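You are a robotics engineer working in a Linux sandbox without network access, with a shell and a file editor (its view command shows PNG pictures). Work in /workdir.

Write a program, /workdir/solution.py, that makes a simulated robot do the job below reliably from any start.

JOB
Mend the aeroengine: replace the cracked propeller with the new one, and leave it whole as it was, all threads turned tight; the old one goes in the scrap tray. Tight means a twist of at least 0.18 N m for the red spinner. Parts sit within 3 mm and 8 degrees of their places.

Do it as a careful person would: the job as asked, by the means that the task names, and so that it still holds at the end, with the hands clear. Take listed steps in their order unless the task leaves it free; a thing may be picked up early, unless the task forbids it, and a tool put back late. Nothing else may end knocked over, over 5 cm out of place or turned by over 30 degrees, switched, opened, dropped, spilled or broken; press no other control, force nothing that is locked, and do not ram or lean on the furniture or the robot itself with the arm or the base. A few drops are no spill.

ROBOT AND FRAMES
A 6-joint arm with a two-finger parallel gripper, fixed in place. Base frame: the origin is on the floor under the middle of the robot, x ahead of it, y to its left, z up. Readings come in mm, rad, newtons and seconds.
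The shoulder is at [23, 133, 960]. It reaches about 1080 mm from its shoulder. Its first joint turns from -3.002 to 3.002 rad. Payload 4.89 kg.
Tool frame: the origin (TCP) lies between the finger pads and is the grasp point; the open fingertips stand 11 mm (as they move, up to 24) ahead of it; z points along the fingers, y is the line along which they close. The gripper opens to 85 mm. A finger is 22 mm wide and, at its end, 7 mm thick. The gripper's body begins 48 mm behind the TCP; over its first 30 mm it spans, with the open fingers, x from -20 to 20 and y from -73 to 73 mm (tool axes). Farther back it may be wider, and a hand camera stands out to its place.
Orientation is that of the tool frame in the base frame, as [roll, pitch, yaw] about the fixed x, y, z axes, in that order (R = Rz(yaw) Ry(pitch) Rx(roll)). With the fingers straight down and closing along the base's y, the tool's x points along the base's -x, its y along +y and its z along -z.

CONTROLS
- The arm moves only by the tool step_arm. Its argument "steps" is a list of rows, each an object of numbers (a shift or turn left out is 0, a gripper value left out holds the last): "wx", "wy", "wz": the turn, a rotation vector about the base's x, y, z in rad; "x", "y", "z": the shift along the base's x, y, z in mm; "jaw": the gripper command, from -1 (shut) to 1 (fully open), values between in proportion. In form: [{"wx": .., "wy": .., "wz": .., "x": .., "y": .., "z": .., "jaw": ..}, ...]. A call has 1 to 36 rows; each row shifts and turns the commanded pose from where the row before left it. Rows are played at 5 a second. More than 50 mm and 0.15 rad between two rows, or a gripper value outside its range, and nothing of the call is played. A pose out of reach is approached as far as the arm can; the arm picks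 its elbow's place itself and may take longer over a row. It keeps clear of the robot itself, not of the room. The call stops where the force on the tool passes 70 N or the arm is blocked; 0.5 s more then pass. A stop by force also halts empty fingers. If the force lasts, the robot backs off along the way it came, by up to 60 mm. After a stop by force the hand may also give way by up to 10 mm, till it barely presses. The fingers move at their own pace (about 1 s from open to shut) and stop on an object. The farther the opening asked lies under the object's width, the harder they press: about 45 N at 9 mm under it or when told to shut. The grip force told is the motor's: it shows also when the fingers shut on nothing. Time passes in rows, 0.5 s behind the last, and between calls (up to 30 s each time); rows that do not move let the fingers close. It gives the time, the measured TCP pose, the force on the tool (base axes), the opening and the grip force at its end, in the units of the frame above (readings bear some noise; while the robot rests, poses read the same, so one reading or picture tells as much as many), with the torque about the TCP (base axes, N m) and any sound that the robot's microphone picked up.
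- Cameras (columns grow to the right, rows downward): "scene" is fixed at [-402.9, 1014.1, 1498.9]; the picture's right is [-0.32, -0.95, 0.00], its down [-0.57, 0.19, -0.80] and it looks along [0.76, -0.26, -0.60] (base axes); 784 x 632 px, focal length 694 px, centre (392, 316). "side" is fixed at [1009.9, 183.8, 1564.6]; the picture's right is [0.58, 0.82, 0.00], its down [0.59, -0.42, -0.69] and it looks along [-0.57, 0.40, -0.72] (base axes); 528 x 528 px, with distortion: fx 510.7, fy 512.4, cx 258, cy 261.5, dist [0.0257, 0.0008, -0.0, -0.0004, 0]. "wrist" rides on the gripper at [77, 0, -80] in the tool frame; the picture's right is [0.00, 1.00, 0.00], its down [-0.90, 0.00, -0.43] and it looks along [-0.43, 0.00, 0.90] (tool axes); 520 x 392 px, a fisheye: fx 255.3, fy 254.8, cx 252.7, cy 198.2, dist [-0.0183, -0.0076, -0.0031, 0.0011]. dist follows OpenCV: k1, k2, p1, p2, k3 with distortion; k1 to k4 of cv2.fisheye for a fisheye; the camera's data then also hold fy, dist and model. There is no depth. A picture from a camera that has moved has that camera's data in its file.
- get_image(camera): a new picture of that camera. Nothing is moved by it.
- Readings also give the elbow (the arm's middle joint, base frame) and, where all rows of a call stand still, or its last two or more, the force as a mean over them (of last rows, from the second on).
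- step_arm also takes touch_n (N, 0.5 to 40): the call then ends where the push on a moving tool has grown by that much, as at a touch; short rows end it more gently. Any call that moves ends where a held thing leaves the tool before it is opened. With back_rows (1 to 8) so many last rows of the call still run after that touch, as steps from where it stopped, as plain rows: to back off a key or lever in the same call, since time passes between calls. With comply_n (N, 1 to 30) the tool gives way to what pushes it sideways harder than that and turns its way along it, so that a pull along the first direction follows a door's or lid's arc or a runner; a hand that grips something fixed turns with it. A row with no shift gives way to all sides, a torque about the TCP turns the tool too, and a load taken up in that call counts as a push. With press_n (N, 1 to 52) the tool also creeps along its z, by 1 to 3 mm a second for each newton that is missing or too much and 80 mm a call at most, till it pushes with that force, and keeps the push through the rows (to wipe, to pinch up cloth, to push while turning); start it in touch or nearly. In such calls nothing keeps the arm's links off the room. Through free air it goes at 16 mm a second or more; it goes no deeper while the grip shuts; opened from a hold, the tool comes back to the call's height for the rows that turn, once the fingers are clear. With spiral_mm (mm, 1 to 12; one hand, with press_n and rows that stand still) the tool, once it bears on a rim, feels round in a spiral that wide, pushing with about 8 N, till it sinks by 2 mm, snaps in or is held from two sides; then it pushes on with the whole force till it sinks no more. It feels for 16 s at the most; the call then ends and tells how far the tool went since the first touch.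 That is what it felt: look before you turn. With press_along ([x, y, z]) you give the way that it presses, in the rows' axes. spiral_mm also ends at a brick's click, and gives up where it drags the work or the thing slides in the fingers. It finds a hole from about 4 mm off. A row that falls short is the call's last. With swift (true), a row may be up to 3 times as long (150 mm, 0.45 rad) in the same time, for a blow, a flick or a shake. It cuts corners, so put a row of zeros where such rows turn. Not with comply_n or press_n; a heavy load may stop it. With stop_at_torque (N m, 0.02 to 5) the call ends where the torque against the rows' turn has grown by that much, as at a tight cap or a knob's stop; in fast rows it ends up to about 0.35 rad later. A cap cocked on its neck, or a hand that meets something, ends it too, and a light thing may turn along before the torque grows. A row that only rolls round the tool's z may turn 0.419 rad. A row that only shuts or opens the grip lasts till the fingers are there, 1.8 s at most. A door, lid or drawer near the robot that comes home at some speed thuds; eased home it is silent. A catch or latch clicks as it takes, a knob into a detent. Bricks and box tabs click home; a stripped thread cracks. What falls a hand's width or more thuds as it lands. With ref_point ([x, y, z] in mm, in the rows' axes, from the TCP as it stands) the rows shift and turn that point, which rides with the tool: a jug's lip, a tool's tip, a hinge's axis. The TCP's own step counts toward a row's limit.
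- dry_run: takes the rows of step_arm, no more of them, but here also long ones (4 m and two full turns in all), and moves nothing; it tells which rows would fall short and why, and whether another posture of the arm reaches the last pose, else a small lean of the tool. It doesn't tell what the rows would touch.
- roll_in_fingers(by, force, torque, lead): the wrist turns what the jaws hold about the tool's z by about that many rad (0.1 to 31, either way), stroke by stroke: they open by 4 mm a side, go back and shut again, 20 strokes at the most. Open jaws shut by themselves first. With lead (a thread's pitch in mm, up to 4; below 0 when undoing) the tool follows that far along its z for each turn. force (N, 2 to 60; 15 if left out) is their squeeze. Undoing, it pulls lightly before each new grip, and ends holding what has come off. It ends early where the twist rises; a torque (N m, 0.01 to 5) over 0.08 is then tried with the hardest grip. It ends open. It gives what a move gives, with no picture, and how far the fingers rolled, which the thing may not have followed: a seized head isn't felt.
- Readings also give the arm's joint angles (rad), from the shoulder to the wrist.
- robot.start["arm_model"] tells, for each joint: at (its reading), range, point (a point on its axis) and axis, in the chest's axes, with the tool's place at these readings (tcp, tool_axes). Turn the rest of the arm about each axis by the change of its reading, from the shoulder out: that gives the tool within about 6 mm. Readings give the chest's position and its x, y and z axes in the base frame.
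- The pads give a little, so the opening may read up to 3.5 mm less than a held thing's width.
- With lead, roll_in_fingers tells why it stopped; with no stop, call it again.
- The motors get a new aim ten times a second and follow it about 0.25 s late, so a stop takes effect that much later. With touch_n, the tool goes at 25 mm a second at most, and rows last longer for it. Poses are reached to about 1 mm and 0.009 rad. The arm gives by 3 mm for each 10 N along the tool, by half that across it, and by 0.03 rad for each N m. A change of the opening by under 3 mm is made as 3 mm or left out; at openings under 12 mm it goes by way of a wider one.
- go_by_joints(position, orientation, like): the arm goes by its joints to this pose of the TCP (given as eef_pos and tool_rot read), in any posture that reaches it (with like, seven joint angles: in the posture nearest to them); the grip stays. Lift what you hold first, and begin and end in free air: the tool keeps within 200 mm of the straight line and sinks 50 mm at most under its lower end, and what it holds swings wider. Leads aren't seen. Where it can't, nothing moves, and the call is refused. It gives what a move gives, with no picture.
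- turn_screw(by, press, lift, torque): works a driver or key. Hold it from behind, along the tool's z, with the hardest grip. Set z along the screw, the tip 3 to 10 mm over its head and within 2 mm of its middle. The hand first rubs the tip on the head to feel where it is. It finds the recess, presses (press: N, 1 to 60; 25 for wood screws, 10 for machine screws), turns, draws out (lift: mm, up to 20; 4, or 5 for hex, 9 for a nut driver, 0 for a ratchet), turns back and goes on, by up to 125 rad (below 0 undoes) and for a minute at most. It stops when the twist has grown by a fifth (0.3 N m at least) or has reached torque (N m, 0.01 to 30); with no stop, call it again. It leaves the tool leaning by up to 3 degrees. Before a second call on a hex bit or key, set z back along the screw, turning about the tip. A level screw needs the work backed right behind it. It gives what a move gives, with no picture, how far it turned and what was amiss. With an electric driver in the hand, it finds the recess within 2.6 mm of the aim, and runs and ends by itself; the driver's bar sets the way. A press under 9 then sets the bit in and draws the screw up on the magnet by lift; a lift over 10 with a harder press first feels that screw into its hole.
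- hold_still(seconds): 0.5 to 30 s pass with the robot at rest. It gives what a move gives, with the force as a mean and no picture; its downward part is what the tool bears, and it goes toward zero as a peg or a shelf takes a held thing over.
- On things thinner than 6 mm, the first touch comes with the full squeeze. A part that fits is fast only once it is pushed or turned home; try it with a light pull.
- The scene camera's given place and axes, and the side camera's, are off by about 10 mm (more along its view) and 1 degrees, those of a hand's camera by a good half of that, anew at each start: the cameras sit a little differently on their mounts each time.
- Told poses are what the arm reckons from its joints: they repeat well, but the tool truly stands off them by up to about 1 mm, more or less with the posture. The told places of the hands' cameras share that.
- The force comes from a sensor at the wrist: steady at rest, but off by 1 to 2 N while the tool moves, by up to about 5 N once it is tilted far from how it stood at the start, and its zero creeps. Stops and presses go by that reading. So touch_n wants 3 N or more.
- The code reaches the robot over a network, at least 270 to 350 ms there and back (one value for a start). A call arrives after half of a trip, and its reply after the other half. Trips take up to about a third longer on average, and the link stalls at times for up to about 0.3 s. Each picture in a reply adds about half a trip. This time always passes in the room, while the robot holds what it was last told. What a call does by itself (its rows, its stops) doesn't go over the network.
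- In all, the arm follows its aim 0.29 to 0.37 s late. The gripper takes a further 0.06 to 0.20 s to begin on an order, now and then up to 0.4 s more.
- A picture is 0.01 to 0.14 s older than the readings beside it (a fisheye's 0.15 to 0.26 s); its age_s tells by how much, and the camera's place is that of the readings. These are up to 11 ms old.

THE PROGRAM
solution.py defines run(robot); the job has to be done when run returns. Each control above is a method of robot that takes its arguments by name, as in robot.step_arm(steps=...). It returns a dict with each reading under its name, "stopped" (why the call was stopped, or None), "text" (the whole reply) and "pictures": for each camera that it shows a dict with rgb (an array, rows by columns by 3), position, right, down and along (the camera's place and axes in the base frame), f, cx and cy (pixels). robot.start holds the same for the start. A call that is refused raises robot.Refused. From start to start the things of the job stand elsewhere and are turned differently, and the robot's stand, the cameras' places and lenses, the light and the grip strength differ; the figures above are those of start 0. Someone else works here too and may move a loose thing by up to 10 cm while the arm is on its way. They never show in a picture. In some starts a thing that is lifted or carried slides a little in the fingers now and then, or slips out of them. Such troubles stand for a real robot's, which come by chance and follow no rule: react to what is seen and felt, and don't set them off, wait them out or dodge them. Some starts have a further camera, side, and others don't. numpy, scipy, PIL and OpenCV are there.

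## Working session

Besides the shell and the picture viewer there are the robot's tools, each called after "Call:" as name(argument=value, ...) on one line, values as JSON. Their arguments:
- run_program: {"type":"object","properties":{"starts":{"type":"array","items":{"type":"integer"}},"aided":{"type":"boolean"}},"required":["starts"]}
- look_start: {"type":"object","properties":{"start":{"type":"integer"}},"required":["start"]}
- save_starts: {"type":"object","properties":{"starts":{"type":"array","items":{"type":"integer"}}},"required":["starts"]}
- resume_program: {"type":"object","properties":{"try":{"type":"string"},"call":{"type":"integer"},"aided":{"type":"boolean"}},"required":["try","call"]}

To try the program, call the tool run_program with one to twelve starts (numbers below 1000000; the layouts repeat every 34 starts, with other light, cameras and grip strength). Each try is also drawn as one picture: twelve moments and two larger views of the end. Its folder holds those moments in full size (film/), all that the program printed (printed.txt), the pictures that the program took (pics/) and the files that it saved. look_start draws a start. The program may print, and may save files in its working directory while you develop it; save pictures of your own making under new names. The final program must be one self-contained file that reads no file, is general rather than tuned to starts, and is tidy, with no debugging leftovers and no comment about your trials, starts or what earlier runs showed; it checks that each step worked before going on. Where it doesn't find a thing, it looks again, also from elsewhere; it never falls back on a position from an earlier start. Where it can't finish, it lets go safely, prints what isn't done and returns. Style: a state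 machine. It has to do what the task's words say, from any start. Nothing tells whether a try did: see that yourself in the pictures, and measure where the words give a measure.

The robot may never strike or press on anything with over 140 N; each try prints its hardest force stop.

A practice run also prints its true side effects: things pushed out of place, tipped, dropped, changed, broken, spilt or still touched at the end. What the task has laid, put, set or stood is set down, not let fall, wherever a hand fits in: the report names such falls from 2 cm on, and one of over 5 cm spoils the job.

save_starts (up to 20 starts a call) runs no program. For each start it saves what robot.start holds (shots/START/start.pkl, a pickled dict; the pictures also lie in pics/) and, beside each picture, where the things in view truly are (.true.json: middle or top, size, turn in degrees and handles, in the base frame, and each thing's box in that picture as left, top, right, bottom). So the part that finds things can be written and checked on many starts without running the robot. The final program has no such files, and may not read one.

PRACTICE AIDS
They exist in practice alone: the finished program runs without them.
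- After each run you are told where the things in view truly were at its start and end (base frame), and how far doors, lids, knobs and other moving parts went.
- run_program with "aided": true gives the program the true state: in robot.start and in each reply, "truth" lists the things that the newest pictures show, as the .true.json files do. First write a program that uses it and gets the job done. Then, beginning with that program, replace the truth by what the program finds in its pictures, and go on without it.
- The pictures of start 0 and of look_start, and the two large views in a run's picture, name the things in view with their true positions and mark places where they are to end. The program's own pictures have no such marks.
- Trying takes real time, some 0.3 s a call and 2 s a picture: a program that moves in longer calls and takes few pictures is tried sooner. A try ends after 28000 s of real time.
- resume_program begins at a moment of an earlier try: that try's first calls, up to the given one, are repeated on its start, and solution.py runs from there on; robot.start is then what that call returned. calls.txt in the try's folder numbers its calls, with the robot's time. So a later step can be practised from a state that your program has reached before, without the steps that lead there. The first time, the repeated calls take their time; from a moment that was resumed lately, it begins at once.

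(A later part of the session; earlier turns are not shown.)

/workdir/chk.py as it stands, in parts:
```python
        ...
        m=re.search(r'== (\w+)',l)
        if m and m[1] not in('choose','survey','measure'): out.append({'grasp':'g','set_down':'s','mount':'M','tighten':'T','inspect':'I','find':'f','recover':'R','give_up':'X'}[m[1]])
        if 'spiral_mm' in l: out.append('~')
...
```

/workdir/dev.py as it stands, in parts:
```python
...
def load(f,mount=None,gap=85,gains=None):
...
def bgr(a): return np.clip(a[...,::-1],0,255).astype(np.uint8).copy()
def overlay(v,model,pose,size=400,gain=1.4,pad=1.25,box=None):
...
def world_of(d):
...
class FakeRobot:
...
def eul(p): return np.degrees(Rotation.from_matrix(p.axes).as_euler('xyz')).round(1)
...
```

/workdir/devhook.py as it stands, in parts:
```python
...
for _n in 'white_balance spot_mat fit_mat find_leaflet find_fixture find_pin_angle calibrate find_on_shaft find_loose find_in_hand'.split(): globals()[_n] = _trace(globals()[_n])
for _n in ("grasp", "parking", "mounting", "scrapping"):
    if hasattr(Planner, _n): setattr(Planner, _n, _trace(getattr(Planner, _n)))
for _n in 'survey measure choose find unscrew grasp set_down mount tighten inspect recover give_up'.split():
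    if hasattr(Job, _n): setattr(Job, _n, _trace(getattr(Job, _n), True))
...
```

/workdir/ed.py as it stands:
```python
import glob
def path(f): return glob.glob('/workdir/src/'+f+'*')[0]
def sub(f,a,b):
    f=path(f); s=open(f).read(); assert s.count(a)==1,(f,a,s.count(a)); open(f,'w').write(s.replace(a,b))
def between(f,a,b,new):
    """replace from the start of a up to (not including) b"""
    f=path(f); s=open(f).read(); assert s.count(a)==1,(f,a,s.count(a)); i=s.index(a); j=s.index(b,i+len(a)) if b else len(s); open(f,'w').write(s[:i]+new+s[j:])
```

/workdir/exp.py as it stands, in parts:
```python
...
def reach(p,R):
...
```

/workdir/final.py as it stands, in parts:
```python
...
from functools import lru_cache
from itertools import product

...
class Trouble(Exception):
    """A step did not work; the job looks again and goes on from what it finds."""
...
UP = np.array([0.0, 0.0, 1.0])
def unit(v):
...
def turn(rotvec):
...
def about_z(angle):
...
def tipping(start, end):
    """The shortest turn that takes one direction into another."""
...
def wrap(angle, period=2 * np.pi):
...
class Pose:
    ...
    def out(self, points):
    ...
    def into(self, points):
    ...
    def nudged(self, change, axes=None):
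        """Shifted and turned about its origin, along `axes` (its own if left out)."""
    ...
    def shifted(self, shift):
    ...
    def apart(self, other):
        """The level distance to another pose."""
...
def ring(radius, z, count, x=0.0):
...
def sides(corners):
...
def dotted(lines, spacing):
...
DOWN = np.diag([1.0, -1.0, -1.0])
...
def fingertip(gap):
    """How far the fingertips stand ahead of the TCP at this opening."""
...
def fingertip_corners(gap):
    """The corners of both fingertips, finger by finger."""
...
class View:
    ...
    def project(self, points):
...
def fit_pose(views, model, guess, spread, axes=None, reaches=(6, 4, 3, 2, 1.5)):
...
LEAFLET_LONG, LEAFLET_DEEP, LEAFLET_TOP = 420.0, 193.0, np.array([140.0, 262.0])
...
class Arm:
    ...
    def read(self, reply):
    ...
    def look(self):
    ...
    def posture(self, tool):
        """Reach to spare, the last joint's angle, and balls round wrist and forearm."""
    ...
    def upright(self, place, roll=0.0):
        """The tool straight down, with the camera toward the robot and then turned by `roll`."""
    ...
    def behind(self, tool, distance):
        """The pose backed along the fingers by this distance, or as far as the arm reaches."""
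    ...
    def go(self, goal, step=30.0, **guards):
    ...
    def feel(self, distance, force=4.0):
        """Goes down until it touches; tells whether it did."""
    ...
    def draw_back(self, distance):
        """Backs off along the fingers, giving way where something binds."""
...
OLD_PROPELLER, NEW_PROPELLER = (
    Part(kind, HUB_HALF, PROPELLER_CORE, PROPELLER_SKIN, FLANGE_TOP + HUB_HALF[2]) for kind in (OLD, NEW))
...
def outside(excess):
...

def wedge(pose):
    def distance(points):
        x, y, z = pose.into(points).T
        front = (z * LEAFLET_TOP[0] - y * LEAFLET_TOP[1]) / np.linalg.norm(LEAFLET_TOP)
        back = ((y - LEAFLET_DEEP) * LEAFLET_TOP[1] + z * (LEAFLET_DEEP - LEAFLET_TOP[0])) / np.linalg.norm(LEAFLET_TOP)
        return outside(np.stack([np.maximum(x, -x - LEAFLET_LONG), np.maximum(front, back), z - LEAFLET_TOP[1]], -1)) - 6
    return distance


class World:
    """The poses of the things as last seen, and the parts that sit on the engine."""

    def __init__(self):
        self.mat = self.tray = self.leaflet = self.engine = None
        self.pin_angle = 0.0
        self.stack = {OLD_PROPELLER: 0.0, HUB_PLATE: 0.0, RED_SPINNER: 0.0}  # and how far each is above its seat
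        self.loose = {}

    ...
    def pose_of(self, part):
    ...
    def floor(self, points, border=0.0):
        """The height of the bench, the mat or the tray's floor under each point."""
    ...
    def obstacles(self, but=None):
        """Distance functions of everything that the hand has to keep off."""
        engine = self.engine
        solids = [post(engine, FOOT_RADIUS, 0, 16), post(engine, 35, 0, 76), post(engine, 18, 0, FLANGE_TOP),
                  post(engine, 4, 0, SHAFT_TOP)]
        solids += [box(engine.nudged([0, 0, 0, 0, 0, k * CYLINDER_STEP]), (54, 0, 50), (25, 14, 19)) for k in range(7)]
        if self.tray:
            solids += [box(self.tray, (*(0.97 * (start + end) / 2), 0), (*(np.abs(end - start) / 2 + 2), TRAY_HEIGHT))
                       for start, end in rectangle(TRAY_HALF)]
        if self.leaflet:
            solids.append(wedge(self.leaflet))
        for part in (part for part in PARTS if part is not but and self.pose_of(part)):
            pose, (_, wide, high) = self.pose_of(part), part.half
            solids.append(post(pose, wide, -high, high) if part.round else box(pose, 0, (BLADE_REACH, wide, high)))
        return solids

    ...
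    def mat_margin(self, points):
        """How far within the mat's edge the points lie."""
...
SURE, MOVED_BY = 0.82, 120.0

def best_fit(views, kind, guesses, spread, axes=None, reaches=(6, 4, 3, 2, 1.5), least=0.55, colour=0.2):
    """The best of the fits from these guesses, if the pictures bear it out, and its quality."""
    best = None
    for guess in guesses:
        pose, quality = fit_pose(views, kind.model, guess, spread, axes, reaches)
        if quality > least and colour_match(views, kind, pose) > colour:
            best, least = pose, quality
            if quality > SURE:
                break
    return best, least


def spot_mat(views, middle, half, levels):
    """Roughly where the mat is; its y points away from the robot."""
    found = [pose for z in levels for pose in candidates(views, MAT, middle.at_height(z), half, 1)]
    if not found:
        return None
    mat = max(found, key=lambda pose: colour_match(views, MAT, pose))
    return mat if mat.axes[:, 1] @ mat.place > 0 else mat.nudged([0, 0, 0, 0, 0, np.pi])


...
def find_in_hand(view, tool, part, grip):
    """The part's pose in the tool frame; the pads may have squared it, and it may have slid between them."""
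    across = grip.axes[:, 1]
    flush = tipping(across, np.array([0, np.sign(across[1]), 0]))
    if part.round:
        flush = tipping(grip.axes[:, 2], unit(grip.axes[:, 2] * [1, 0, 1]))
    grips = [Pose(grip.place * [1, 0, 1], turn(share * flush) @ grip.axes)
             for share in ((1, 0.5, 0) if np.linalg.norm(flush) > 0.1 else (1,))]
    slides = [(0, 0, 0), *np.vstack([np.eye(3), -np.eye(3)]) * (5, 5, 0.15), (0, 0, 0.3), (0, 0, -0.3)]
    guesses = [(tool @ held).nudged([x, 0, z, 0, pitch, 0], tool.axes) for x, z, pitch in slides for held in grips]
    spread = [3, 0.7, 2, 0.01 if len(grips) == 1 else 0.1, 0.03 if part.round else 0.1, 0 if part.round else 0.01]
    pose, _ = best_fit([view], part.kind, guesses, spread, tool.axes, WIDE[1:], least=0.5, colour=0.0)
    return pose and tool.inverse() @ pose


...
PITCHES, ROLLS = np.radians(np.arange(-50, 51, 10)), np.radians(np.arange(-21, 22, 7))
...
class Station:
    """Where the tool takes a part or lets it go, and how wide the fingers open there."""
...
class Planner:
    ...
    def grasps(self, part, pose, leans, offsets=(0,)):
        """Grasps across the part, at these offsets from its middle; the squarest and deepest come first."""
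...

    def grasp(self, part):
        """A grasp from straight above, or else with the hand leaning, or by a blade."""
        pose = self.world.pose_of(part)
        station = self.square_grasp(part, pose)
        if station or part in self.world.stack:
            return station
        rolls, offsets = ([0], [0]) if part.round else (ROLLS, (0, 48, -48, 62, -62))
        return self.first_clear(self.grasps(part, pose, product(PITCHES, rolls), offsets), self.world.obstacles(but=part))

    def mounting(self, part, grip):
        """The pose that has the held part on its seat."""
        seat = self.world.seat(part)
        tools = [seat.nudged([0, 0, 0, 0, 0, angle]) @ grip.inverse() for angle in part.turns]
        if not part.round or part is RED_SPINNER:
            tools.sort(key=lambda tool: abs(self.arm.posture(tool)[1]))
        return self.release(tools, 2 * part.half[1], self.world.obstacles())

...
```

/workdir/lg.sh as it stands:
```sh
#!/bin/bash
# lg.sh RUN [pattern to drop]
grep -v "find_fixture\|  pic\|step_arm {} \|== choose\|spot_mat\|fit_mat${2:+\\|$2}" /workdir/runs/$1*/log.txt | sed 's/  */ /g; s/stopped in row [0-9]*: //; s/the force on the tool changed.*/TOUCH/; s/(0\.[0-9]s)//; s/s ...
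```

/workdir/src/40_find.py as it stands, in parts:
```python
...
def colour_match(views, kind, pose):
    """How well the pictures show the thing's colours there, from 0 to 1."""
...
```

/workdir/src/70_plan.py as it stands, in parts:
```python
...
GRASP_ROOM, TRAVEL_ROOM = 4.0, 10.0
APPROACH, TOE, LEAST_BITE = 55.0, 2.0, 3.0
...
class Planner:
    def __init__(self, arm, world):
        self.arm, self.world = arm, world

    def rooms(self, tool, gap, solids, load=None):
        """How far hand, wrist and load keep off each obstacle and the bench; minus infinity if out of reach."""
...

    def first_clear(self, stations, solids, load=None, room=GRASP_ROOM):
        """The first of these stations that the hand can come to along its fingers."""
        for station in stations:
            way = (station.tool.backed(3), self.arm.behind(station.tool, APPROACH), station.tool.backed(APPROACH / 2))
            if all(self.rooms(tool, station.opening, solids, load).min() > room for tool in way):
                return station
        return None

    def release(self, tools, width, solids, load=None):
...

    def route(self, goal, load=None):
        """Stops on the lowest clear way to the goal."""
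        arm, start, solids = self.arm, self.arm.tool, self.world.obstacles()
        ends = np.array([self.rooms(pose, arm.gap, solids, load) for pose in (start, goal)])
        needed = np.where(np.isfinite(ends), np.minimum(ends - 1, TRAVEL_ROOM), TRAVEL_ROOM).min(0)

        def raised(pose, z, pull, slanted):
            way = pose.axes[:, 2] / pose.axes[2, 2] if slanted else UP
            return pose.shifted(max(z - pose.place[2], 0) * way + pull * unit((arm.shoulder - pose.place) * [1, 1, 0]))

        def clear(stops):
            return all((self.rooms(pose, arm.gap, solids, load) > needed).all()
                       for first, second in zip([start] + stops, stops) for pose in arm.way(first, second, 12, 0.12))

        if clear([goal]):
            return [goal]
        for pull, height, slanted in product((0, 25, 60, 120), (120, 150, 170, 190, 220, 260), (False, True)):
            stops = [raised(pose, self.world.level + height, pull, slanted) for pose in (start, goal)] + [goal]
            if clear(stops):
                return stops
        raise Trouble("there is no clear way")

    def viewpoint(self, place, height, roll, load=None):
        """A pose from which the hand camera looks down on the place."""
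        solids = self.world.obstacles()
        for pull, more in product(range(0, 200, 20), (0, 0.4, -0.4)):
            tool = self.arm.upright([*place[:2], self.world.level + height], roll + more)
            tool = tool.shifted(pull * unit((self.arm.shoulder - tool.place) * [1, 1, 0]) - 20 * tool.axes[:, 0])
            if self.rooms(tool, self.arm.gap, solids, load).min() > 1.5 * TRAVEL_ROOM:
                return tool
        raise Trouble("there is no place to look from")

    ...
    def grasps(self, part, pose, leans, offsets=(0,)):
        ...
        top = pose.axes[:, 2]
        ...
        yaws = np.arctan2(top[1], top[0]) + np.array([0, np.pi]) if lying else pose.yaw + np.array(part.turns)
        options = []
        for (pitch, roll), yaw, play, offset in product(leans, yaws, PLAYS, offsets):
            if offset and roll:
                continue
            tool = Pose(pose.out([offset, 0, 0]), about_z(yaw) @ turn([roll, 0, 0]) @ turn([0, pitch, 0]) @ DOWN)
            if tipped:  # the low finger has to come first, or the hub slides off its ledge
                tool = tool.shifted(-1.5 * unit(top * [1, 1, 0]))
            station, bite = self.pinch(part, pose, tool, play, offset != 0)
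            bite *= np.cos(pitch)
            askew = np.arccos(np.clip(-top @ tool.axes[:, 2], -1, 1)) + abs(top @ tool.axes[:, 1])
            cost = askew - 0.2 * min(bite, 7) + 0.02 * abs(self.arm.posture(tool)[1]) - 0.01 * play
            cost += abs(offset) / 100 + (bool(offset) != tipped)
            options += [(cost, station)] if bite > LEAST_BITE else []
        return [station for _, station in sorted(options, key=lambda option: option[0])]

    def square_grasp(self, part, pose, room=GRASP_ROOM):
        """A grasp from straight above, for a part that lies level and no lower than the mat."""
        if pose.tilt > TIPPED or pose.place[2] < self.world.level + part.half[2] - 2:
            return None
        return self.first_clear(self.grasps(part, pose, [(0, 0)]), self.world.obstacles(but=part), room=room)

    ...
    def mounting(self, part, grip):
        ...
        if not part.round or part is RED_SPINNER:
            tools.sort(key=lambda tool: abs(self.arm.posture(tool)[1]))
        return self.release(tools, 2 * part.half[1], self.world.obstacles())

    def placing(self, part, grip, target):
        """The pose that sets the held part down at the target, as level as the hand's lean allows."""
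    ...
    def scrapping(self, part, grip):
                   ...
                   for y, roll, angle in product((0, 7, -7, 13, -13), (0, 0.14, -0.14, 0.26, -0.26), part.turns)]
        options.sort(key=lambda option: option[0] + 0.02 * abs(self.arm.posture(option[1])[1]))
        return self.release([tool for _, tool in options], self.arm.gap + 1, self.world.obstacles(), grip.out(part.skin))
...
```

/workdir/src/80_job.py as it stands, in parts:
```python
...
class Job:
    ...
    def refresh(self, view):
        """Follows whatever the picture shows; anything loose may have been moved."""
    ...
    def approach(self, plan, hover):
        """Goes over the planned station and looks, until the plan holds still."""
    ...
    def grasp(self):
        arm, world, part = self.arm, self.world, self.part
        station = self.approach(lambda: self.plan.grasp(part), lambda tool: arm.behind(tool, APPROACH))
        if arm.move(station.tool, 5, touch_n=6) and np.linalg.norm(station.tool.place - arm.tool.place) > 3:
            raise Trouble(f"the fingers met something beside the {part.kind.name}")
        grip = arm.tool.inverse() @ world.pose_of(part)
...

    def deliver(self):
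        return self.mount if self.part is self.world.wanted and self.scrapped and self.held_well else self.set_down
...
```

```bash
cd /workdir && ./lg.sh 023_start62 'find_leaflet\|jaw\|find_loose' | sed -n 138,215p; echo; ./lg.sh 023_start57 'find_leaflet\|jaw\|find_loose' | grep -B12 -A6 '!!'; python3 - <<'EOF'
from dev import *
ims=[]
for f in sorted(glob.glob('runs/023_start53/0*.pkl'))[9:13]:
    v=load(f); ims.append(bgr(v.rgb*1.2))
cv2.imwrite('v/a.png',np.vstack([np.hstack(ims[:2]),np.hstack(ims[2:])]))
EOF
```

```text
 541 #229 find_in_hand P[431.4 696.1 949.9][180. -0.1 -174.6] hub plate P[-0.4 0.6 19.9][179.9 0. -89.9] -> P[-0.2 0.6 19.7][-179.9 -0. -89.9] q0.84 
 541 #229 mounting hub plate P[-0.2 0.6 19.7][-179.9 -0. -89.9] -> S(P[431.9 696.1 915.3][-180. -0.1 -174.3] o52) 
 550 #233 {'touch_n': 4.0} [431.5 696.6 924.9] gap 33.9 26.3  TOUCH
 554 #234 {'press_n': 8, 'spiral_mm': 4} [431.6 695.8 915.7] gap 33.9 26.8  it sank and bears again, or is held from two sides; 
 560 #237 {'touch_n': 7} [431.4 695.7 971.1] gap 52.1 0.1  
 560 #237 == grasp
 560 #237 grasp spinner -> S(P[384.3 854.7 816.9][180. 10. -125.1] o48) 
 569 #243 TRUTH hub plate [432. 695. 895.] -86.0 0
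 569 #243 grasp spinner -> S(P[384.4 854. 816.9][180. 10. -125.1] o48) 
 578 #247 {'touch_n': 6} [384.5 854.7 816.9] gap 47.9 0.1  
 584 #250 {'touch_n': 7} [379.2 846.7 871.4] gap 29.7 26.7  
 584 #251 TRUTH red spinner [380. 847. 861.] -3.0 0
 584 #251 find_in_hand P[380.2 846.4 871.1][-179.8 10.2 -124.9] spinner P[0.7 -0. 10.2][171.9 -6.2 -125.7] -> P[1. 0.6 9.2][171.5 -6.2 -125.7] q1.00 
 584 #251 == set_down
 584 #251 parking spinner P[1. 0.6 9.2][171.5 -6.2 -125.7] -> S(P[578.9 623.8 816. ][-180. 10.5 -124.9] o49) 
 592 #255 TRUTH red spinner [574. 615. 860.] -3.0 0
 592 #255 find_in_hand P[573.7 615.5 869.6][-179.9 10.3 -124.8] spinner P[1. 0.6 9.2][171.5 -6.2 -125.7] -> P[1.1 0.6 9.1][171.5 -6.2 -125.7] q0.91 
 592 #255 parking spinner P[1.1 0.6 9.1][171.5 -6.2 -125.7] -> S(P[580.4 608. 815.9][-180. 10.5 -124.8] o49) 
 594 #257 TRUTH red spinner [575. 600. 860.] -3.0 1
 594 #257 find_in_hand P[574.9 599.6 870.2][179.8 10.7 -124.9] spinner P[1.1 0.6 9.1][171.5 -6.2 -125.7] -> P[1.1 0.6 9.2][171.6 -6.1 -125.7] q0.94 
 594 #257 parking spinner P[1.1 0.6 9.2][171.6 -6.1 -125.7] -> S(P[573.2 601. 816. ][-179.9 10.4 -124.8] o49) 
 596 #259 TRUTH red spinner [567. 593. 860.] -3.0 0
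 596 #259 find_in_hand P[567.1 592.8 869.9][-179.9 10.3 -124.8] spinner P[1.1 0.6 9.2][171.6 -6.1 -125.7] -> P[1.1 0.6 9.1][171.7 -6.1 -125.7] q0.91 
 596 #259 parking spinner P[1.1 0.6 9.1][171.7 -6.1 -125.7] -> S(P[566.1 594.1 815.9][-179.9 10.3 -124.8] o49) 
 599 #261 TRUTH red spinner [561. 586. 860.] -3.0 0
 599 #261 find_in_hand P[560.7 586.3 870.5][-179.9 10.3 -124.8] spinner P[1.1 0.6 9.1][171.7 -6.1 -125.7] -> P[1.2 0.7 9. ][171.7 -6.1 -125.7] q1.00 
 599 #261 parking spinner P[1.2 0.7 9. ][171.7 -6.1 -125.7] -> S(P[559. 587.2 815.8][-180. 10.3 -124.8] o49) 
 601 #263 TRUTH red spinner [554. 580. 860.] -3.0 0
 601 #263 find_in_hand P[553.9 579.6 870. ][-179.9 10.3 -124.8] spinner P[1.2 0.7 9. ][171.7 -6.1 -125.7] -> P[1.3 0.7 8.9][171.7 -6.1 -125.8] q1.00 
 601 #263 parking spinner P[1.3 0.7 8.9][171.7 -6.1 -125.8] -> S(P[551.9 580.3 815.7][-180. 10.2 -124.8] o49) 
 601 #263 !! set_down the place for the spinner does not hold still
 601 #263 == recover
 608 #265 {'touch_n': 7} [547.5 571. 923.7] gap 29.7 26.9  
 610 #267 TRUTH red spinner [442. 711. 984.] -6.0 10
 610 #267 == set_down
 610 #267 parking spinner P[1.3 0.7 8.9][171.7 -6.1 -125.8] -> S(P[579.1 624. 815.7][-180. 10.2 -127.5] o49) 
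 614 #269 TRUTH red spinner [573. 616. 860.] -6.0 0
 614 #269 find_in_hand P[573.3 616.1 869.7][-180. 10. -127.6] spinner P[1.3 0.7 8.9][171.7 -6.1 -125.8] -> P[1.2 0.6 9.1][171.9 -6. -125.8] q0.94 
 614 #269 parking spinner P[1.2 0.6 9.1][171.9 -6. -125.8] -> S(P[580.5 608. 815.9][-179.9 10.1 -127.6] o49) 
 616 #271 TRUTH red spinner [575. 601. 860.] -6.0 0
 616 #271 find_in_hand P[574.9 601. 869.6][-179.9 10. -127.6] spinner P[1.2 0.6 9.1][171.9 -6. -125.8] -> P[1.2 0.6 9.1][171.9 -6. -125.8] q1.00 
 616 #271 parking spinner P[1.2 0.6 9.1][171.9 -6. -125.8] -> S(P[573.3 601.1 815.9][-180. 10.1 -127.6] o49) 
 618 #273 TRUTH red spinner [567. 593. 861.] -6.0 0
 618 #273 find_in_hand P[566.7 593.1 870.5][-179.9 10. -127.6] spinner P[1.2 0.6 9.1][171.9 -6. -125.8] -> P[1.2 0.6 9.1][171.9 -5.9 -125.8] q0.97 
 618 #273 parking spinner P[1.2 0.6 9.1][171.9 -5.9 -125.8] -> S(P[566.1 594.1 815.9][-180. 10. -127.6] o49) 
 621 #275 TRUTH red spinner [561. 587. 860.] -6.0 0
 621 #275 find_in_hand P[560.8 586.8 870.2][-179.9 10.1 -127.6] spinner P[1.2 0.6 9.1][171.9 -5.9 -125.8] -> P[1.2 0.7 9. ][171.9 -5.9 -125.8] q1.00 
 621 #275 parking spinner P[1.2 0.7 9. ][171.9 -5.9 -125.8] -> S(P[559. 587.2 815.8][-180. 10. -127.6] o49) 
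 623 #277 TRUTH red spinner [553. 579. 860.] -6.0 0
 623 #277 find_in_hand P[553.2 579.3 870. ][-179.9 10.1 -127.6] spinner P[1.2 0.7 9. ][171.9 -5.9 -125.8] -> P[1.4 0.7 8.8][171.9 -5.9 -125.8] q1.00 
 623 #277 parking spinner P[1.4 0.7 8.8][171.9 -5.9 -125.8] -> S(P[551.9 580.4 815.6][-180. 10. -127.6] o49) 
 623 #277 !! set_down the place for the spinner does not hold still
 623 #277 == recover
 630 #279 {'touch_n': 7} [546.8 572. 923.9] gap 29.7 26.6  
 632 #281 TRUTH red spinner [443. 711. 984.] -6.0 10
 632 #281 == set_down
 632 #281 parking spinner P[1.4 0.7 8.8][171.9 -5.9 -125.8] -> S(P[579.2 624.1 815.6][-180. 10. -127.7] o49) 
 636 #283 TRUTH red spinner [573. 617. 861.] -10.0 1
 636 #283 find_in_hand P[573.1 617. 870. ][-179.7 10.1 -127.8] spinner P[1.4 0.7 8.8][171.9 -5.9 -125.8] -> P[0.8 0.6 8.2][171.9 -6. -125.8] q0.97 
 636 #283 parking spinner P[0.8 0.6 8.2][171.9 -6. -125.8] -> S(P[578.8 623.8 814.9][-179.9 10.1 -127.8] o49) 
 644 #287 {'touch_n': 5} [578.5 624. 828.5] gap 29.7 27.2  
 646 #288 {'touch_n': 4.0} [578.8 624. 815.8] gap 29.7 26.8  TOUCH
 652 #291 {'touch_n': 7} [572.2 616.3 869.6] gap 49.3 0.0  
 652 #292 TRUTH red spinner [579. 624. 807.] -10.0 0
 652 #292 == grasp
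 652 #292 grasp spinner -> S(P[579.5 625.4 815.4][180. 0. -145.5] o48) 
 655 #294 grasp spinner -> S(P[579.4 624.9 815.4][180. 0. -145.5] o48) 
 663 #298 {'touch_n': 6} [580.1 625.8 816. ] gap 49.3 0.1  
 669 #301 {'touch_n': 7} [580.1 625.8 870.7] gap 30.1 27.3  
 669 #302 TRUTH red spinner [579. 624. 861.] -10.0 1
 669 #302 find_in_hand P[580.5 625.7 870.7][-180. 0.2 -145.5] spinner P[1.1 -0. 9.3][179.8 -0.2 -143.9] -> P[1.4 0.6 8.6][179.8 -0.4 -143.9] q0.97 
 669 #302 == mount
 669 #302 mounting spinner P[1.4 0.6 8.6][179.8 -0.4 -143.9] -> S(P[432.8 697.2 926.4][-179.9 0.4 -120.4] o48) 
 675 #306 TRUTH red spinner [432. 695. 942.] 15.0 1
 675 #306 find_in_hand P[433.4 696.9 951.1][-179.8 0.4 -120.6] spinner P[1.4 0.6 8.6][179.8 -0.4 -143.9] -> P[1.5 0.6 8.4][179.8 -0.4 -143.9] q0.93 
 675 #306 mounting spinner P[1.5 0.6 8.4][179.8 -0.4 -143.9] -> S(P[433. 697.7 926.1][-179.9 0.4 -120.3] o48) 
 683 #310 {'touch_n': 4.0} [432.4 697.5 931.9] gap 30.1 27.2  TOUCH
 683 #310 == tighten

 306 #92 parking hub plate P[-0.7 -0.3 20.1][-179.5 -0. -90. ] -> S(P[706.9 462.3 814. ][-180. -0.5 -179.7] o53) 
 314 #96 {'touch_n': 5} [707.3 462.4 828.4] gap 34.1 31.4  
 317 #97 {'touch_n': 4.0} [707.2 462.5 814.9] gap 34.1 31.5  TOUCH
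 324 #100 {'touch_n': 7} [708.4 462.5 869.9] gap 52.8 0.0  
 324 #101 TRUTH hub plate [707. 462. 793.] -89.0 0
 324 #101 == grasp
 324 #101 grasp cracked propeller -> S(P[613.3 578.9 903. ][180. 0. 126.9] o44) 
 333 #107 grasp cracked propeller -> S(P[613.6 577.9 903. ][180. 0. -53.4] o44) 
 340 #109 grasp cracked propeller -> S(P[613.4 578.1 903. ][180. 0. 126.6] o44) 
 347 #111 grasp cracked propeller -> S(P[613.4 577.6 903. ][180. 0. -53.5] o44) 
 354 #113 grasp cracked propeller -> S(P[613.4 578. 903. ][180. 0. 126.6] o44) 
 361 #115 grasp cracked propeller -> S(P[613.8 577.8 903. ][180. 0. -53.6] o44) 
 361 #115 !! grasp the place for the cracked propeller does not hold still
 361 #115 == recover
 370 #119 {'touch_n': 7} [613.4 578.9 1012.6] gap 43.9 0.1  
 374 #121 == grasp
 374 #121 grasp cracked propeller -> S(P[613.1 578. 903. ][180. 0. -53.5] o44) 
 378 #123 grasp cracked propeller -> S(P[613.6 577.9 903. ][180. 0. -53.5] o44) 
 388 #127 {'touch_n': 6} [614.1 578.1 903.8] gap 43.9 0.0  
```

View /workdir/v/a.png

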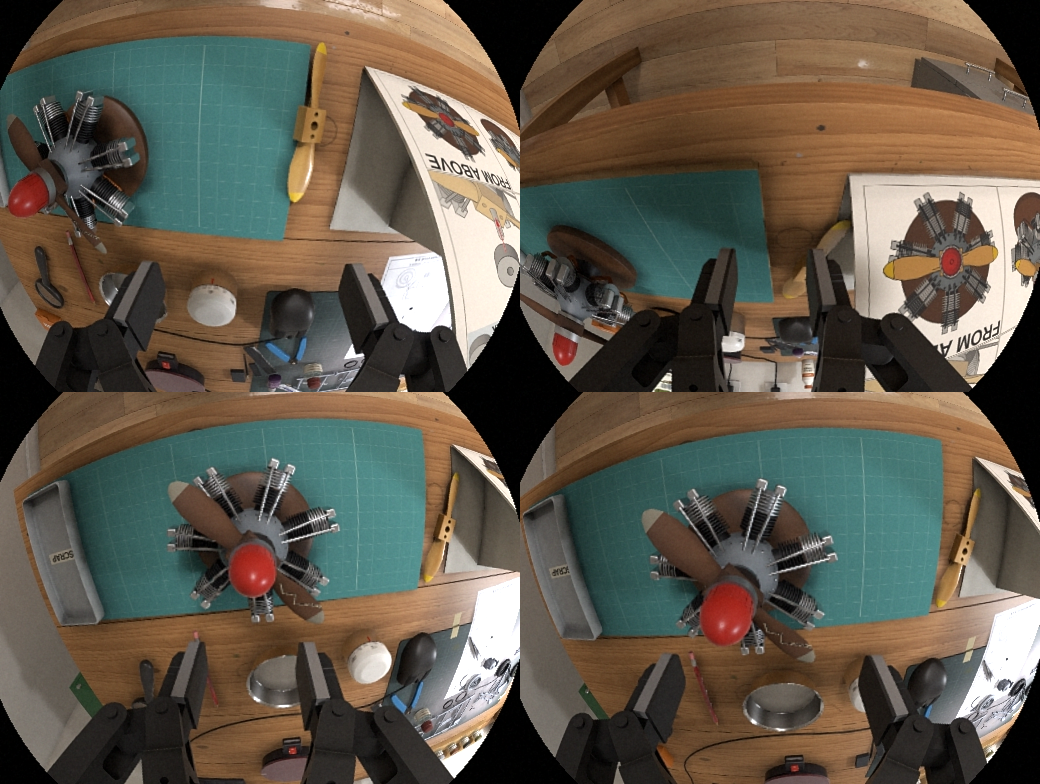

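```bash
cd /workdir && cat > e3.py <<'EOF'
from ed import *
between('70','    def route(','    def viewpoint','''    def route(self, goal, load=None):
        """Stops on the lowest clear way to the goal."""
        arm, start, solids = self.arm, self.arm.tool, self.world.obstacles()
        ends = np.array([self.rooms(pose, arm.gap, solids, load) for pose in (start, goal)])
        needed = np.where(np.isfinite(ends), np.minimum(ends - 1, TRAVEL_ROOM), TRAVEL_ROOM).min(0)

        def clear(first, second):
            return all((self.rooms(pose, arm.gap, solids, load) > needed).all()
                       for pose in arm.way(first, second, 12, 0.12))

        def exits(pose, z):
            """Poses up there that it gets to freely; pulling in or leaning gains reach."""
            inward, rise = unit((arm.shoulder - pose.place) * [1, 1, 0]), max(z - pose.place[2], 0)
            stops = (pose.nudged([*(rise * way + pull * inward), *(lean * np.cross(UP, inward))], np.eye(3))
                     for pull, lean in ((0, 0), (25, 0), (0, 0.15), (60, 0), (0, 0.3), (120, 0))
                     for way in (UP, pose.axes[:, 2] / pose.axes[2, 2]))
            return islice((stop for stop in stops if clear(pose, stop)), 5)

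        if clear(start, goal):
            return [goal]
        for z in self.world.level + np.array([120, 150, 170, 190, 220, 260]):
            for first, second in product(exits(start, z), exits(goal, z)):
                if clear(first, second):
                    return [first, second, goal]
        raise Trouble("there is no clear way")

''')
sub('00','from itertools import product','from itertools import islice, product')
sub('70','''            cost = askew - 0.2 * min(bite, 7) + 0.02 * abs(self.arm.posture(tool)[1]) - 0.01 * play
''','''            cost = askew - 0.2 * min(bite, 7) + self.winding(tool) - 0.01 * play
''')
sub('70','''    def first_clear(''','''    def winding(self, tool):
        """A cost for turning the last joint far from its middle, or from where it is."""
        roll = self.arm.posture(tool)[1]
        return 0.02 * abs(roll) + 0.006 * abs(roll - self.arm.posture(self.arm.tool)[1])

    def first_clear(''')
sub('70','tools.sort(key=lambda tool: abs(self.arm.posture(tool)[1]))','tools.sort(key=self.winding)')
sub('70','option[0] + 0.02 * abs(self.arm.posture(option[1])[1]))','option[0] + self.winding(option[1]))')
sub('70','''        self.arm, self.world = arm, world
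''','''        self.arm, self.world = arm, world
        self.last_parking = Pose(np.zeros(3))
''')
between('70','        options = []\n        for x, y, yaw in product(np.arange(-250','        return None\n','''        options = []
        for x, y in product(np.arange(-250, 251, 12.5), np.arange(-80, 81, 10)):
            place = Pose(world.mat.out([x, y, part.half[2]]))
            spare = arm.posture(arm.upright(place.place + (APPROACH + 20) * UP))[0]
            handy = min(spare, 15) - 0.06 * place.apart(arm.tool) + 10 * (place.apart(self.last_parking) < 1)
            for target in (Pose(place.place, about_z(yaw)) for yaw in yaws):
                outline = target.out(part.skin[::3] * [1, 1, 0])
                margin = world.mat_margin(outline).min()
                if margin > 8:
                    room = min(solid(np.vstack([outline, outline + 60 * UP])).min() for solid in solids)
                    worth = handy + min(room, 70) + 0.6 * min(margin, 60) - 4 * abs(wrap(target.yaw - held.yaw))
                    options += [(worth, target)] if room > 12 else []
        options.sort(key=lambda option: -option[0])
        for least, (_, target) in product((TRAVEL_ROOM, GRASP_ROOM), options):
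            tools = [self.placing(part, grip, target.nudged([0, 0, 0, 0, 0, angle])) for angle in part.turns]
            station = self.release(tools, max(arm.gap + 1, 2 * part.half[1]), solids)
            if station and self.square_grasp(part, target, least):
                self.last_parking = target
                return station
''')
EOF
python3 e3.py; tail -32 src/70_plan.py | head -12; for s in 51 67; do ./lg.sh 023_start$s 'find_leaflet\|jaw\|find_loose' | grep -B3 -A5 '== mount' | tail -19 | head -9; echo; done
```

```text
                   for y, roll, angle in product((0, 7, -7, 13, -13), (0, 0.14, -0.14, 0.26, -0.26), part.turns)]
        options.sort(key=lambda option: option[0] + self.winding(option[1]))
        return self.release([tool for _, tool in options], self.arm.gap + 1, self.world.obstacles(), grip.out(part.skin))

    def parking(self, part, grip):
        """The pose that sets the held part down on a free stretch of the mat, where it is easy to take again."""
        world, arm = self.world, self.arm
        solids = world.obstacles() + [box(world.tray, 0, (*TRAY_HALF, TRAY_HEIGHT))]
        held = (arm.tool @ grip).levelled()
        yaws = [held.yaw] if part.round else held.yaw + np.radians(np.arange(-90, 90, 15))
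        options = []
        for x, y in product(np.arange(-250, 251, 12.5), np.arange(-80, 81, 10)):
 449 #164 {'touch_n': 7} [490.5 652.9 871.1] gap 29.6 42.5  
 449 #165 TRUTH red spinner [490. 653. 862.] 102.0 0
 449 #165 find_in_hand P[490.5 652.6 870.9][-179.8 0.1 -132.7] spinner P[0.1 -0. 9.2][-179.8 0.1 126. ] -> P[-0.4 0.5 9. ][-180. 0. 126.] q0.94 
 449 #165 == mount
 449 #165 mounting spinner P[-0.4 0.5 9. ][-180. 0. 126.] -> S(P[577.9 535.3 926.9][-180. -0. -137.8] o48) 
 455 #169 TRUTH red spinner [578. 535. 942.] 97.0 0
 455 #169 find_in_hand P[578.8 535. 951.6][-180. -0.1 -138. ] spinner P[-0.4 0.5 9. ][-180. 0. 126.] -> P[2.2 0.5 6.7][174. 4.4 125.8] q0.76 q0.79 q0.76 q0.74 q0.76 q0.71 q0.84 
 455 #169 mounting spinner P[2.2 0.5 6.7][174. 4.4 125.8] -> S(P[580.4 538.2 924.3][-179.9 -7.4 -137.8] o48) 
 458 #171 TRUTH red spinner [578. 537. 940.] 97.0 7

 416 #150 {'touch_n': 7} [632.8 563.9 870.3] gap 29.5 35.1  
 416 #151 TRUTH red spinner [633. 564. 861.] 73.0 0
 416 #151 find_in_hand P[632.3 564.1 870.5][179.9 -0. -141. ] spinner P[-0.1 -0. 8.6][179.9 0.1 144.2] -> P[0. -0.1 8.2][179.9 0.1 144.2] q0.91 
 416 #151 == mount
 416 #151 mounting spinner P[0. -0.1 8.2][179.9 0.1 144.2] -> S(P[495.8 643.2 925.9][180. -0.2 -127.9] o48) 
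 423 #155 TRUTH red spinner [496. 643. 942.] 86.0 0
 423 #155 find_in_hand P[495.4 643.1 950.8][179.9 -0. -128. ] spinner P[0. -0.1 8.2][179.9 0.1 144.2] -> P[2.5 -0.1 6.3][175.4 6.4 143.9] q0.79 q0.71 q0.51 q0.71 q0.71 q0.58 q0.81 q0.50 
 423 #155 mounting spinner P[2.5 -0.1 6.3][175.4 6.4 143.9] -> S(P[499.3 644.4 923.6][180. -7.9 -128.6] o48) 
 425 #157 TRUTH red spinner [499. 643. 940.] 86.0 8
```

```bash
cd /workdir && grep -B2 "find_in_hand.*174. *4.4\|find_in_hand.*175.4 *6.4" runs/023_start51/log.txt runs/023_start67/log.txt | grep pic | cut -c1-80
```

```text
runs/023_start51/log.txt-  455 #169     pic 30 P[578.8 535.  951.6][-180.    -0.
runs/023_start51/log.txt-  458 #171     pic 31 P[579.9 538.3 949.4][-179.9   -7.
runs/023_start67/log.txt-  423 #155     pic 28 P[495.4 643.1 950.8][ 179.9   -0.
runs/023_start67/log.txt-  425 #157     pic 29 P[498.9 644.2 949.5][ 179.9   -7.
```

```bash
cd /workdir && cat > t34.py <<'EOF'
from dev import *
from scipy.spatial.transform import Rotation as R
def P(p,e): return Pose(p,R.from_euler('xyz',e,degrees=True).as_matrix())
rows=[]
for f,g0,g1 in [('023_start51/030',P([-0.4,0.5,9],[180,0,126]),P([2.2,.5,6.7],[174,4.4,125.8])),('023_start67/028',P([0,-.1,8.2],[180,0,144]),P([2.5,-.1,6.3],[175.4,6.4,143.9]))]:
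    v=load('runs/'+f+'.pkl'); vp=load('runs/'+f[:-2]+'%02d'%(int(f[-2:])-1)+'.pkl')
    rows.append(np.hstack([overlay(vp,spinner_model,vp.tool@g0,400,1.2,box=75),overlay(v,spinner_model,v.tool@g0,400,1.2,box=75),overlay(v,spinner_model,v.tool@g1,400,1.2,box=75)]))
cv2.imwrite('v/a.png',np.vstack(rows))
EOF
python3 t34.py
```

```text
(no output)
```

View /workdir/v/a.png

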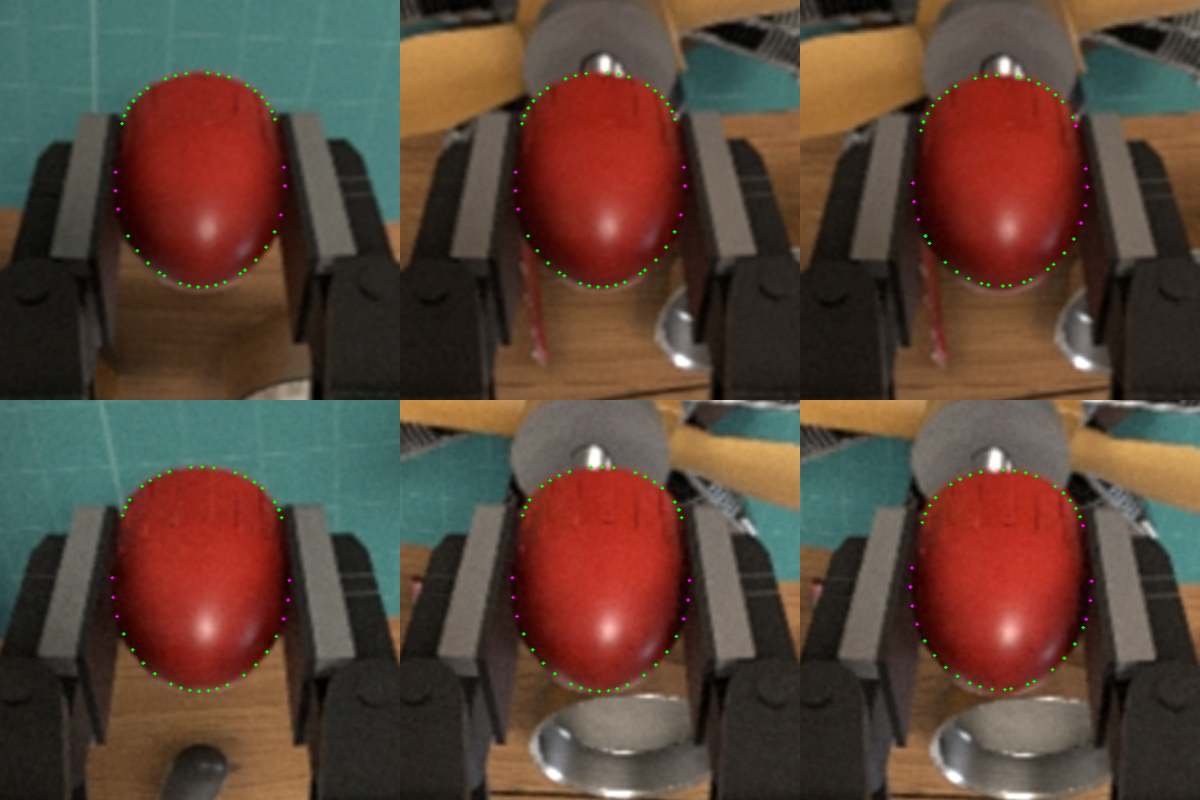

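```bash
cd /workdir && cat > e4.py <<'EOF'
from ed import *
between('65','def best_fit(','def spot_mat','''def best_fit(views, kind, guesses, spread, axes=None, reaches=(6, 4, 3, 2, 1.5), least=0.55, colour=0.2, margin=0.0):
    """The best of the fits from these guesses, if the pictures bear it out, and its quality.

    A later guess has to be better than an earlier one by `margin`.
    """
    best = None
    for guess in guesses:
        pose, quality = fit_pose(views, kind.model, guess, spread, axes, reaches)
        if quality > least + (margin if best else 0) and colour_match(views, kind, pose) > colour:
            best, least = pose, quality
            if quality > SURE:
                break
    return best, least


''')
sub('65','WIDE[1:], least=0.5, colour=0.0)','WIDE[1:], least=0.5, colour=0.0, margin=0.15)')
between('70','    def grasp(self, part):','    def mounting','''    def grasp(self, part, pose=None):
        """A grasp from straight above, or else with the hand leaning, or by a blade."""
        pose = pose or self.world.pose_of(part)
        station = self.square_grasp(part, pose)
        if station or part in self.world.stack:
            return station
        rolls, offsets = ([0], [0]) if part.round else (ROLLS, (0, 48, -48, 62, -62))
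        stations = self.grasps(part, pose, product(PITCHES, rolls), offsets)
        return self.first_clear(stations, self.world.obstacles(but=part))

    def way_out(self, part):
        """The shortest free slide that brings a hemmed-in part to where the fingers get round it."""
        world = self.world
        pose, solids = world.loose[part], world.obstacles(but=part)
        skin = pose.out(part.skin)
        needed = [min(solid(skin).min() - 3, 0) for solid in solids]
        for length, direction in product((40, 80, 120, 160), ring(1, 0, 48)):
            shift = length * direction
            swept = np.vstack([skin + share * shift for share in np.linspace(0, 1, 12)])
            if world.floor(swept, -3).max() <= world.floor(skin).max() and world.mat_margin(pose.place + shift) > -80 \\
                    and all(solid(swept).min() > least for solid, least in zip(solids, needed)) \\
                    and self.grasp(part, pose.shifted(shift)):
                return shift
        return None

    def dragging(self, part, shift):
        """The leaning pose that sets a corner of the shut fingers in the part's bore, with room for the slide."""
        bore, solids = self.world.loose[part].place + part.half[2] * UP, self.world.obstacles(but=part)
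        options = []
        for lean, (x, y), yaw in product((0.6, 0.75, 0.9), product((-1, 1), repeat=2), np.radians(np.arange(0, 360, 20))):
            axes = about_z(yaw) @ turn(tipping(-UP, unit([x, y, -np.sqrt(2) / np.tan(lean)]))) @ DOWN
            corners = fingertip_corners(0).reshape(-1, 3) @ axes.T
            options.append(Pose(bore - corners[corners[:, 2].argmin()], axes))
        options.sort(key=lambda tool: tool.tilt + self.winding(tool))
        return self.first_clear((Station(tool, 0.0) for tool in options if all(
            self.rooms(tool.shifted(share * shift), 0, solids).min() > GRASP_ROOM for share in np.linspace(0, 1, 6))), solids)

''')
sub('80','''    def deliver(self):''','''    def drag(self):
        """Slides a hemmed-in part into the open with a fingertip."""
        arm, part = self.arm, self.part
        shift = self.plan.way_out(part)
        if shift is None:
            raise Trouble(f"the {part.kind.name} is hemmed in")
        station = self.approach(lambda: self.plan.dragging(part, shift), lambda tool: arm.behind(tool, APPROACH))
        arm.go(station.tool.shifted(8 * UP), 5, touch_n=5)
        if not arm.feel(16):
            raise Trouble(f"the fingertip missed the {part.kind.name}")
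        arm.go(arm.tool.shifted(shift), 5, press_n=6, press_along=[0, 0, -1])
        self.world.loose[part] = self.world.loose[part].shifted(shift)
        arm.go(arm.tool.shifted(15 * UP), 5)
        arm.draw_back(APPROACH)
        self.refresh(arm.look())
        return self.choose

    def deliver(self):''')
sub('80','''        arm, world, part = self.arm, self.world, self.part
        station = self.approach(lambda: self.plan.grasp(part),''','''        arm, world, part = self.arm, self.world, self.part
        if part in world.loose and self.plan.grasp(part) is None:
            return self.drag
        station = self.approach(lambda: self.plan.grasp(part),''')
EOF
python3 e4.py
python3 - <<'EOF'
s=open('/workdir/devhook.py').read()
s=s.replace('"mounting", "scrapping")','"mounting", "scrapping", "way_out", "dragging")').replace("unscrew grasp","drag grasp")
open('/workdir/devhook.py','w').write(s)
s=open('/workdir/chk.py').read().replace("'grasp':'g',","'grasp':'g','drag':'D',"); open('/workdir/chk.py','w').write(s)
EOF
grep -n "pic \|TRUTH" runs/023_start53/log.txt | sed -n 9,18p | cut -c1-100; sed -n 38,46p runs/023_start53/calls.txt | cut -c1-150
cat > t35.py <<'EOF'
from dev import *
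v=load('runs/023_start53/014.pkl'); W=world_of(v.d); arm=Arm(FakeRobot(19)); arm.tool=v.tool; pl=Planner(arm,W)
print(W.mat.into(W.loose[NEW_PROPELLER].place), np.degrees(W.loose[NEW_PROPELLER].yaw-W.mat.yaw), W.mat.into(W.leaflet.place), np.degrees(W.leaflet.yaw-W.mat.yaw))
t=time.time(); s=pl.way_out(NEW_PROPELLER); print(s if s is None else s@W.mat.axes, time.time()-t)
st=pl.dragging(NEW_PROPELLER,s); print(st.tool.place,eul(st.tool),lean(st.tool,W.mat),time.time()-t)
st=pl.grasp(NEW_PROPELLER,W.loose[NEW_PROPELLER].shifted(s)); print(W.mat.into(st.tool.place),lean(st.tool,W.mat))
EOF
python3 t35.py
```

```text
31:   49 #26     pic 8 P[735.9 524.3 964.8][ 179.8    0.1 -151.1]
35:   54 #28     pic 9 P[522.6 745.3 963.5][-179.8   -0.  -131. ]
42:   61 #32       TRUTH new propeller [467. 805. 787.] -152.0 1
43:   61 #32     pic 10 P[398.1 695.9 867.2][ 179.9   20.1 -138.5]
50:   74 #38     pic 11 P[659.4 623.6 993.5][ 179.8    0.1 -142.6]
55:   79 #42     pic 12 P[630.4 635.5 963.8][-180.    -0.4 -141.1]
65:   90 #48     pic 13 P[658.7 623.6 993.8][-179.9    0.2 -142.6]
73:   97 #53     pic 14 P[658.6 623.6 993.8][-179.9    0.2 -142.6]
81:  104 #58     pic 15 P[659.  624.3 994. ][ 179.7   -0.1 -143.1]
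89:  111 #63     pic 16 P[657.3 623.2 994.3][-179.6   -0.3 -142.6]
38 74.2 s get_image
39 76.3 s step_arm
40 77.4 s step_arm
41 78.9 s step_arm
42 79.2 s get_image
43 83.0 s step_arm
44 84.1 s step_arm
45 85.2 s step_arm
46 88.5 s step_arm
[-315.8    21.25   -2.  ] 73.62236084164337 [-329.8   -98.76   -6.  ] 1.095041546566012
[  1.31 -79.99   0.  ] 9.152000188827515Traceback (most recent call last):
  File "/workdir/t35.py", line 5, in <module>
    st=pl.dragging(NEW_PROPELLER,s); print(st.tool.place,eul(st.tool),lean(st.tool,W.mat),time.time()-t)
                                           ^^^^^^^
AttributeError: 'NoneType' object has no attribute 'tool'
```

```bash
cd /workdir && cat > e5.py <<'EOF'
from ed import *
between('60','def wedge(pose):','class World','''def tent(pose):
    """The leaflet stands like a tent, with open ends."""
    slopes = unit([(0, -LEAFLET_TOP[1], LEAFLET_TOP[0]), (0, LEAFLET_TOP[1], LEAFLET_DEEP - LEAFLET_TOP[0])])

    def distance(points):
        points = pose.into(points)
        x, off_sheets = points[:, 0], np.abs(((points - [0, *LEAFLET_TOP]) @ slopes.T).max(1))
        return outside(np.stack([np.maximum(x, -x - LEAFLET_LONG), off_sheets, points[:, 2] - LEAFLET_TOP[1]], -1)) - 6
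    return distance


''')
sub('60','wedge(self.leaflet)','tent(self.leaflet)')
EOF
python3 e5.py; cat > t35.py <<'EOF'
from dev import *
v=load('runs/023_start53/014.pkl'); W=world_of(v.d); arm=Arm(FakeRobot(19)); arm.tool=v.tool; pl=Planner(arm,W)
st=pl.grasp(NEW_PROPELLER); print(st and (W.mat.into(st.tool.place),lean(st.tool,W.mat)))
t=time.time(); s=pl.way_out(NEW_PROPELLER); print(s if s is None else s@W.mat.axes, time.time()-t)
st=pl.dragging(NEW_PROPELLER,s); print(st.tool.place,eul(st.tool),lean(st.tool,W.mat),time.time()-t)
st=pl.grasp(NEW_PROPELLER,W.loose[NEW_PROPELLER].shifted(s)); print(W.mat.into(st.tool.place),lean(st.tool,W.mat))
ims=[]
for k in (9,12,10):
    v=load('runs/023_start53/%03d.pkl'%k); im=cv2.resize(bgr(v.rgb*1.2),None,fx=2,fy=2,interpolation=cv2.INTER_CUBIC)
    tri=np.array([[0,0,0],[0,LEAFLET_DEEP,0],[0,*LEAFLET_TOP]],float)
    for p in v.project(W.leaflet.out(dotted(sides(tri),8))): cv2.circle(im,tuple(int(x) for x in p*2+.5),2,(0,255,0),-1)
    ims.append(im[:,520:])
cv2.imwrite('v/a.png',np.hstack(ims))
EOF
python3 t35.py
```

```text
None
None 14.149932384490967Traceback (most recent call last):
  File "/workdir/t35.py", line 5, in <module>
    st=pl.dragging(NEW_PROPELLER,s); print(st.tool.place,eul(st.tool),lean(st.tool,W.mat),time.time()-t)
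  File "/workdir/src/70_plan.py", line 167, in dragging
    return self.first_clear((Station(tool, 0.0) for tool in options if all(
           ~~~~~~~~~~~~~~~~^^^^^^^^^^^^^^^^^^^^^^^^^^^^^^^^^^^^^^^^^^^^^^^^
        self.rooms(tool.shifted(share * shift), 0, solids).min() > GRASP_ROOM for share in np.linspace(0, 1, 6))), solids)
        ^^^^^^^^^^^^^^^^^^^^^^^^^^^^^^^^^^^^^^^^^^^^^^^^^^^^^^^^^^^^^^^^^^^^^^^^^^^^^^^^^^^^^^^^^^^^^^^^^^^^^^^^^^^^^^^^^^
  File "/workdir/src/70_plan.py", line 43, in first_clear
    for station in stations:
                   ^^^^^^^^
  File "/workdir/src/70_plan.py", line 167, in <genexpr>
    return self.first_clear((Station(tool, 0.0) for tool in options if all(
                                                                       ~~~^
        self.rooms(tool.shifted(share * shift), 0, solids).min() > GRASP_ROOM for share in np.linspace(0, 1, 6))), solids)
        ^^^^^^^^^^^^^^^^^^^^^^^^^^^^^^^^^^^^^^^^^^^^^^^^^^^^^^^^^^^^^^^^^^^^^^^^^^^^^^^^^^^^^^^^^^^^^^^^^^^^^^^^
  File "/workdir/src/70_plan.py", line 168, in <genexpr>
    self.rooms(tool.shifted(share * shift), 0, solids).min() > GRASP_ROOM for share in np.linspace(0, 1, 6))), solids)
                            ~~~~~~^~~~~~~
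TypeError: unsupported operand type(s) for *: 'float' and 'NoneType'
```

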